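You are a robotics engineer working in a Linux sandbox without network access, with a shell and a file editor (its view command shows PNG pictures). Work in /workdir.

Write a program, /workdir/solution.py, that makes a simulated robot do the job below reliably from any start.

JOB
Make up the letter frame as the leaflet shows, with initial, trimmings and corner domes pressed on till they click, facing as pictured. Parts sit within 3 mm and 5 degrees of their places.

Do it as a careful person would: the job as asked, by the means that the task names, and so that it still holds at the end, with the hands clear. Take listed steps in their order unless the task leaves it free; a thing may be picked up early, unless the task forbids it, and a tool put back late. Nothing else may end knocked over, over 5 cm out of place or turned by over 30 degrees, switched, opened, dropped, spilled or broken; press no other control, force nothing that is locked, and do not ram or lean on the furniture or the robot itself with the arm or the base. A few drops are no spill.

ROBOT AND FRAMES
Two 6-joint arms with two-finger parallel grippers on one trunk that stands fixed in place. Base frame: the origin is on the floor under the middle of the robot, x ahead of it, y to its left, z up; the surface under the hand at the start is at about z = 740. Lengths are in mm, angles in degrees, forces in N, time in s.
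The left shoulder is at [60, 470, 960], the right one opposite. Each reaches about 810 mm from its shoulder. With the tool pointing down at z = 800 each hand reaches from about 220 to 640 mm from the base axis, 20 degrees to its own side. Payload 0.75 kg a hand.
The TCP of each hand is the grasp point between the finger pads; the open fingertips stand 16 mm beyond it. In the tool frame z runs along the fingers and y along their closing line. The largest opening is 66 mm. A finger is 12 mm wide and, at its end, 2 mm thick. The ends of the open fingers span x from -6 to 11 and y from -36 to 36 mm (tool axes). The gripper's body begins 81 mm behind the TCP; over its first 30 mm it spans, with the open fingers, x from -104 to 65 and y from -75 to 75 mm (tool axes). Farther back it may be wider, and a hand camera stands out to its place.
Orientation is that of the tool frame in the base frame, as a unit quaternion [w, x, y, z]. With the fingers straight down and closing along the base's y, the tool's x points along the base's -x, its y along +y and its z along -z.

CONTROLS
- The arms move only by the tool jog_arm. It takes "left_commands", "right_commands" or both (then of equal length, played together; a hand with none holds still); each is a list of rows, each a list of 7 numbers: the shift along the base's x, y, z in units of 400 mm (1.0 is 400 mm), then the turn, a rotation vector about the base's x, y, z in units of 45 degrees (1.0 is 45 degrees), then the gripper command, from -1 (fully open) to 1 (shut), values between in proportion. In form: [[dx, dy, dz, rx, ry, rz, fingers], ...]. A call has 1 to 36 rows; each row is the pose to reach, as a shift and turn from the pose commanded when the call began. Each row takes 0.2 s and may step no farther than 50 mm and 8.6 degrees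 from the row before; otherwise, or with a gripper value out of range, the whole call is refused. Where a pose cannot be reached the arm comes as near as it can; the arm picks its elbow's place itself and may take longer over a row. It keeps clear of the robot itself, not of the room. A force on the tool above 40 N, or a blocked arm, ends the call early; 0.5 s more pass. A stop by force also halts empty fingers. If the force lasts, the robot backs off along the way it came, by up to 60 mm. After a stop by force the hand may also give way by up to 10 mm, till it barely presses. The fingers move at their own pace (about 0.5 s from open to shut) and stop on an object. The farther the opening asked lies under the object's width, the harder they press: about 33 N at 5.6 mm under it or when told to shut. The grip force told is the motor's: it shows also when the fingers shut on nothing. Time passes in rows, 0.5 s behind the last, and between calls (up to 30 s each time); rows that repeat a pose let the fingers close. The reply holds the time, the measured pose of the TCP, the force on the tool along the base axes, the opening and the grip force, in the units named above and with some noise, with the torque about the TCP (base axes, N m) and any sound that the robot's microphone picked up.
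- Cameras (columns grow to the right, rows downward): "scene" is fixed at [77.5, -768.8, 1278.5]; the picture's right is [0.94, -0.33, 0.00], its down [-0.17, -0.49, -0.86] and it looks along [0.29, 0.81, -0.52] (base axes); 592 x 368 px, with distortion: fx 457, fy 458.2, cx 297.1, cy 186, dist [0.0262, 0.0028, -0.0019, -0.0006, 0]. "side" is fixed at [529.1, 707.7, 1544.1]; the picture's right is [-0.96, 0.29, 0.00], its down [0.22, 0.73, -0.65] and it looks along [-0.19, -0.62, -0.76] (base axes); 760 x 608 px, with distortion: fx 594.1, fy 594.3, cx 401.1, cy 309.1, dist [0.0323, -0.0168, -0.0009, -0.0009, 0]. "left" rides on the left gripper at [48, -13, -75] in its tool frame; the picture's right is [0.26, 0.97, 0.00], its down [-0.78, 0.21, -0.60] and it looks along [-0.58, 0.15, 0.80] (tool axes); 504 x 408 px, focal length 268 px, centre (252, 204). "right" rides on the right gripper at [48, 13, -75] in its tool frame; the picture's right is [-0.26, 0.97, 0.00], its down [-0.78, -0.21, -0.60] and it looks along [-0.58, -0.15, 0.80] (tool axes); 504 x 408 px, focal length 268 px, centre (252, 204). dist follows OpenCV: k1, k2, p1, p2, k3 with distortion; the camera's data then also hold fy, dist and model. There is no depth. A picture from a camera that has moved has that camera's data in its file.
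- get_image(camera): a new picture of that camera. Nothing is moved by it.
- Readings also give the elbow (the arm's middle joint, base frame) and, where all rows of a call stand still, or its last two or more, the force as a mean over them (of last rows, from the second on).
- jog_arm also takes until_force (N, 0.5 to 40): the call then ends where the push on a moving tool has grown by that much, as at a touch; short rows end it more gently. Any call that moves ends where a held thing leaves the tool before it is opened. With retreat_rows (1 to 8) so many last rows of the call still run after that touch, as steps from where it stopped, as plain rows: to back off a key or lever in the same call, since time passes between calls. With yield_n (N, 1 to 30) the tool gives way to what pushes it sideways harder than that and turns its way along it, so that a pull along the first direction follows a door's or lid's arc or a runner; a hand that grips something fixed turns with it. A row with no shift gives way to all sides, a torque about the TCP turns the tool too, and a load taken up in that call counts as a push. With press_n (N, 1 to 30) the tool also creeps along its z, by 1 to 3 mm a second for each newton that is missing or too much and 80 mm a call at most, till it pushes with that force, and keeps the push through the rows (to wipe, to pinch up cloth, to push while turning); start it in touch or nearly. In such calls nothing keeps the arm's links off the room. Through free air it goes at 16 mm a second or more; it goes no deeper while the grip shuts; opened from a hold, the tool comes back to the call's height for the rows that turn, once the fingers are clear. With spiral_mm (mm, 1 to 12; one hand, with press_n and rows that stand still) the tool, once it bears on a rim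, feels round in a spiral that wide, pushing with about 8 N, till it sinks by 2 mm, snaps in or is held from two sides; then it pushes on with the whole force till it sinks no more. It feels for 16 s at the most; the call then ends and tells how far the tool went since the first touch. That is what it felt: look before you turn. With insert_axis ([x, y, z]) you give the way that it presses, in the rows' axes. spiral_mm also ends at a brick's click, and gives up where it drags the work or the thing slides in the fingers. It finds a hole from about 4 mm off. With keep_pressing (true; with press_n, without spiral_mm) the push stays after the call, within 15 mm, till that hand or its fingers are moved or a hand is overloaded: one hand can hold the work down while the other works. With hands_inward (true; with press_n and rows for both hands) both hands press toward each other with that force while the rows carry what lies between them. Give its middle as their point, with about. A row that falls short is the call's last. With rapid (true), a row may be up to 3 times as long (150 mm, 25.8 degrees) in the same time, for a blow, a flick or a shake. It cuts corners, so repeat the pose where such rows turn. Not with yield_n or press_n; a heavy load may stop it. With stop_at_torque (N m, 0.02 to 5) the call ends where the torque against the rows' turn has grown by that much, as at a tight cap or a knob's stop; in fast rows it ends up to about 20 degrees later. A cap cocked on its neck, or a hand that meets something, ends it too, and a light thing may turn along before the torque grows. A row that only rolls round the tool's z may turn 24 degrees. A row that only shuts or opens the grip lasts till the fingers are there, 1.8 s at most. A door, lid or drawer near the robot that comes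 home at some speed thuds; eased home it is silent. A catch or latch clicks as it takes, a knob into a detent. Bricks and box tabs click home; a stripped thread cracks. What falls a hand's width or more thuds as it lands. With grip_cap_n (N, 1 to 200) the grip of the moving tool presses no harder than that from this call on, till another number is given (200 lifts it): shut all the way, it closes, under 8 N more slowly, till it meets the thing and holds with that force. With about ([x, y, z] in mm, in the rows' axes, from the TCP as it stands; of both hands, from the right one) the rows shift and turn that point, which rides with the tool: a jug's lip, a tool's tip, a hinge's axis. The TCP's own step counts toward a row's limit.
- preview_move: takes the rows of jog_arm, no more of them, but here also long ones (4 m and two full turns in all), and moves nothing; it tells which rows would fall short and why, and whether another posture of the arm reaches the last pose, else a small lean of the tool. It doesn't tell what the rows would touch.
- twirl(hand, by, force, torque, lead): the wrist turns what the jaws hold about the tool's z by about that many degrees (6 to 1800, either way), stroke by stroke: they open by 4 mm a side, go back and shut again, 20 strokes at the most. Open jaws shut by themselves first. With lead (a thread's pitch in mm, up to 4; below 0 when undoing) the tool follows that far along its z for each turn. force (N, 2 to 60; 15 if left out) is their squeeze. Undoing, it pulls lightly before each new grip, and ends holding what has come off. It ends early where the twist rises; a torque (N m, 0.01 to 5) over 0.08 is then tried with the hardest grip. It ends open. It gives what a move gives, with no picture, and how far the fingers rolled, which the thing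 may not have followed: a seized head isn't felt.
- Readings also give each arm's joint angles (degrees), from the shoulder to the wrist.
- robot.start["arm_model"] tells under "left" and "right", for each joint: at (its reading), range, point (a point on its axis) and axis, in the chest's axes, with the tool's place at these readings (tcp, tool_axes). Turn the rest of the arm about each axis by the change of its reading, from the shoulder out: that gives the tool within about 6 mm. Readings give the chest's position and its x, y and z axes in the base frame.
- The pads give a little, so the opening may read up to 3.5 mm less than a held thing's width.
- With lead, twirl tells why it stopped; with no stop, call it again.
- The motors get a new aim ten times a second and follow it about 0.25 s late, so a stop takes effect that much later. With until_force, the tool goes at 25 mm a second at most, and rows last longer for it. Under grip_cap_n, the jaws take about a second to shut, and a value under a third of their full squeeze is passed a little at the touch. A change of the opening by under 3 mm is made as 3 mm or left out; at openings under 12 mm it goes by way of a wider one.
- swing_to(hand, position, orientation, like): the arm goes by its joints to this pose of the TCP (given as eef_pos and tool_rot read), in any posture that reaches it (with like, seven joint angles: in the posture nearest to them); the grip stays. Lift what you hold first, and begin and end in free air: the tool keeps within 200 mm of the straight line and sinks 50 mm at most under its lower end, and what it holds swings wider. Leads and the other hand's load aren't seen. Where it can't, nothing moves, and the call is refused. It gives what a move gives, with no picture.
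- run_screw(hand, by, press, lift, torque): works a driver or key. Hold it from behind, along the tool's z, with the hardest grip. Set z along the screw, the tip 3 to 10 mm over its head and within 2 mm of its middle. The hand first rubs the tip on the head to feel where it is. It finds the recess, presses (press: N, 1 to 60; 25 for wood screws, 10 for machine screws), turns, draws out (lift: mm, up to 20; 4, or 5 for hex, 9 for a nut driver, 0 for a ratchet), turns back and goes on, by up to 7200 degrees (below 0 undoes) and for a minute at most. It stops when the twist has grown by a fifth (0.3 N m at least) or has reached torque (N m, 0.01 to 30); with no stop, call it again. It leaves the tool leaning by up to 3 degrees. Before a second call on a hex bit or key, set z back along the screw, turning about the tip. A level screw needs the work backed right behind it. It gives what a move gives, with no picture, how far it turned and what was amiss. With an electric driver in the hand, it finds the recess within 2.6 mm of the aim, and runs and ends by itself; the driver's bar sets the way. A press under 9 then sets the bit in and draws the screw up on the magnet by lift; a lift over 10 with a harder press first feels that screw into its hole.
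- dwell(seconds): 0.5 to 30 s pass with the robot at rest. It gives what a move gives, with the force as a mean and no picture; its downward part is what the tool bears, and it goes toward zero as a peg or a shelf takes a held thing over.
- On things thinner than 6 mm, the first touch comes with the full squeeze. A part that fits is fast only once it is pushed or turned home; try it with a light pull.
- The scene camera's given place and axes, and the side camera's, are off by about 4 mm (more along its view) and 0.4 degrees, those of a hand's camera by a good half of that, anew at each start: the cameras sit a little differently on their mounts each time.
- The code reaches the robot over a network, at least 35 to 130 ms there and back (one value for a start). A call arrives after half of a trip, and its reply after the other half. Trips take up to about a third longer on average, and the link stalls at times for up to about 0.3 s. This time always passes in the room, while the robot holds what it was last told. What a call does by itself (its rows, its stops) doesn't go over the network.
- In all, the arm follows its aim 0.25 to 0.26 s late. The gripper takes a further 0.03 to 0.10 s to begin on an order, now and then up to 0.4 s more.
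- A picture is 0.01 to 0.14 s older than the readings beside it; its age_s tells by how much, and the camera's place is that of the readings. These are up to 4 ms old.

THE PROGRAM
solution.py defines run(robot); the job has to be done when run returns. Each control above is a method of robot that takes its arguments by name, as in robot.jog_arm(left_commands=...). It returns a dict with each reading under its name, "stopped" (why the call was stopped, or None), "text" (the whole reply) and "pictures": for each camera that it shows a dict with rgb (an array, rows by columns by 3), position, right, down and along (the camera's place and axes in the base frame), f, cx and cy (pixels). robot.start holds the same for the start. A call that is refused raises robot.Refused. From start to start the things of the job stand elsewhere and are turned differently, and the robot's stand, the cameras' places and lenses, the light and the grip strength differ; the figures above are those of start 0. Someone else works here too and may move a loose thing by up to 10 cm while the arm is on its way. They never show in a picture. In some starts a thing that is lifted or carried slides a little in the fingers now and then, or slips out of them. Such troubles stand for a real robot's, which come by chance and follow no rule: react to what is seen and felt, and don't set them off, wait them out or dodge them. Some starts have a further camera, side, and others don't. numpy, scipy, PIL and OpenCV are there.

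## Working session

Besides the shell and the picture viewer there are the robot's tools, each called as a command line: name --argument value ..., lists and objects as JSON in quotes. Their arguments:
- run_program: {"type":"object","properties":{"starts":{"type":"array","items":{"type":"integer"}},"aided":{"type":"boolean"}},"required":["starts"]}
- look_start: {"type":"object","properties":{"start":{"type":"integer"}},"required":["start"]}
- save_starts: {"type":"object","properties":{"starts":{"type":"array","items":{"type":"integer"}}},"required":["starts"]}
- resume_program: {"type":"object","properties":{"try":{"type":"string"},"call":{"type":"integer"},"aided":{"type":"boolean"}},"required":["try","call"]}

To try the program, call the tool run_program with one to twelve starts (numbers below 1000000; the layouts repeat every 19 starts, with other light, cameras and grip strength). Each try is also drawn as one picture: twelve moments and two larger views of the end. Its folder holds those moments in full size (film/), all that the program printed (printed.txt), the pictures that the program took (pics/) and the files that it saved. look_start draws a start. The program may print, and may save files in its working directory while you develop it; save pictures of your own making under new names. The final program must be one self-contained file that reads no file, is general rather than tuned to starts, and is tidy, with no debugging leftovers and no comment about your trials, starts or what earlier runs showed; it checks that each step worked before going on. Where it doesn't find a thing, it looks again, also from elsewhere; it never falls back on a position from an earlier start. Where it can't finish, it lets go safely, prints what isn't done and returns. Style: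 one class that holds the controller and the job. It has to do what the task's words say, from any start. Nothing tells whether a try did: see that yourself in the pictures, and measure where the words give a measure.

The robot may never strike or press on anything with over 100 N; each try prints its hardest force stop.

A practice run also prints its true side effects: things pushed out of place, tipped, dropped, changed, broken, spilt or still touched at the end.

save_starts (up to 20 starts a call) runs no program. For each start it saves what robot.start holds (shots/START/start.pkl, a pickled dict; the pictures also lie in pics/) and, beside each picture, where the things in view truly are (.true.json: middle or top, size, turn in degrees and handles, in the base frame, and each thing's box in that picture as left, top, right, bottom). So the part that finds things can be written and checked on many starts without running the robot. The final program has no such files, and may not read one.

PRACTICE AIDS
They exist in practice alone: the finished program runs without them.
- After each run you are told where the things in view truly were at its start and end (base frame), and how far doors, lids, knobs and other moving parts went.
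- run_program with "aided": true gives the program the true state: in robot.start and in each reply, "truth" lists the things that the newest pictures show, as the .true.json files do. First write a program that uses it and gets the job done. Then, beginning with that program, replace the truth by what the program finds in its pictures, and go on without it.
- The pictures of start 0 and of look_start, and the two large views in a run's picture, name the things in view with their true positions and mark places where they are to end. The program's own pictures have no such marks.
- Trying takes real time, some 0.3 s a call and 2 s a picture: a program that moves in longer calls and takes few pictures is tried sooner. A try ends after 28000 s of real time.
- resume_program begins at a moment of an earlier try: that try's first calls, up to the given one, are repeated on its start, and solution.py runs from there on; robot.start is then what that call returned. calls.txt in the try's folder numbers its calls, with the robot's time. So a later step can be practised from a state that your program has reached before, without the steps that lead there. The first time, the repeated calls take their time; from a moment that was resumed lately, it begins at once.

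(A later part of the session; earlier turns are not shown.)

View /workdir/v.png

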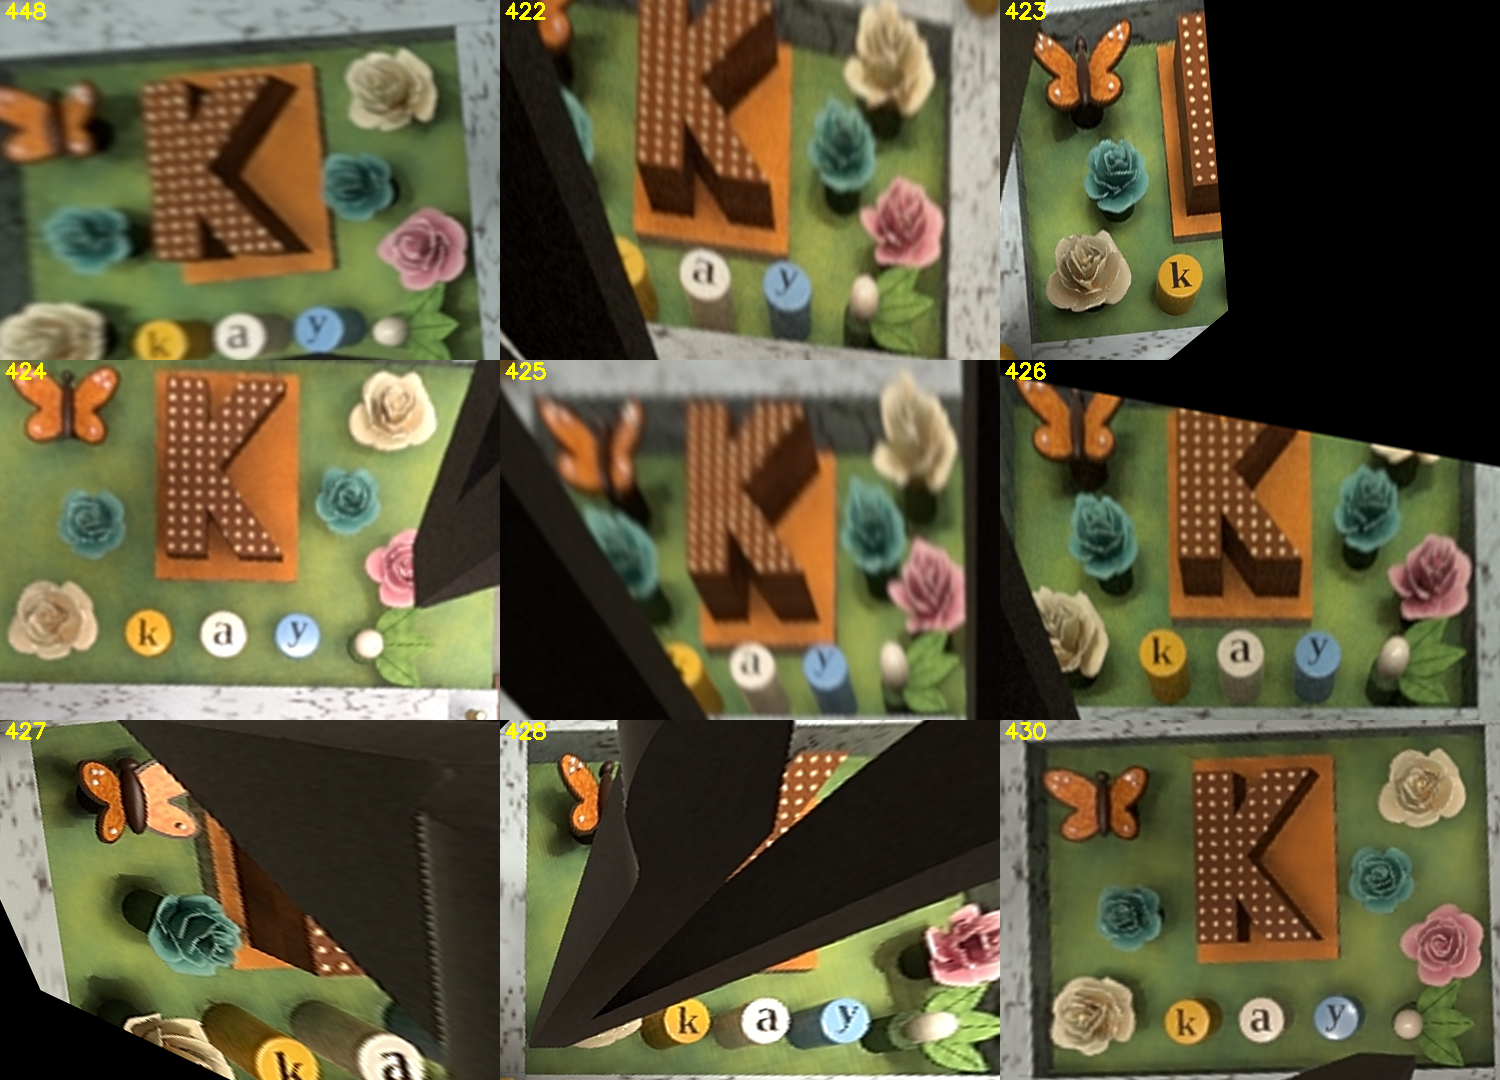

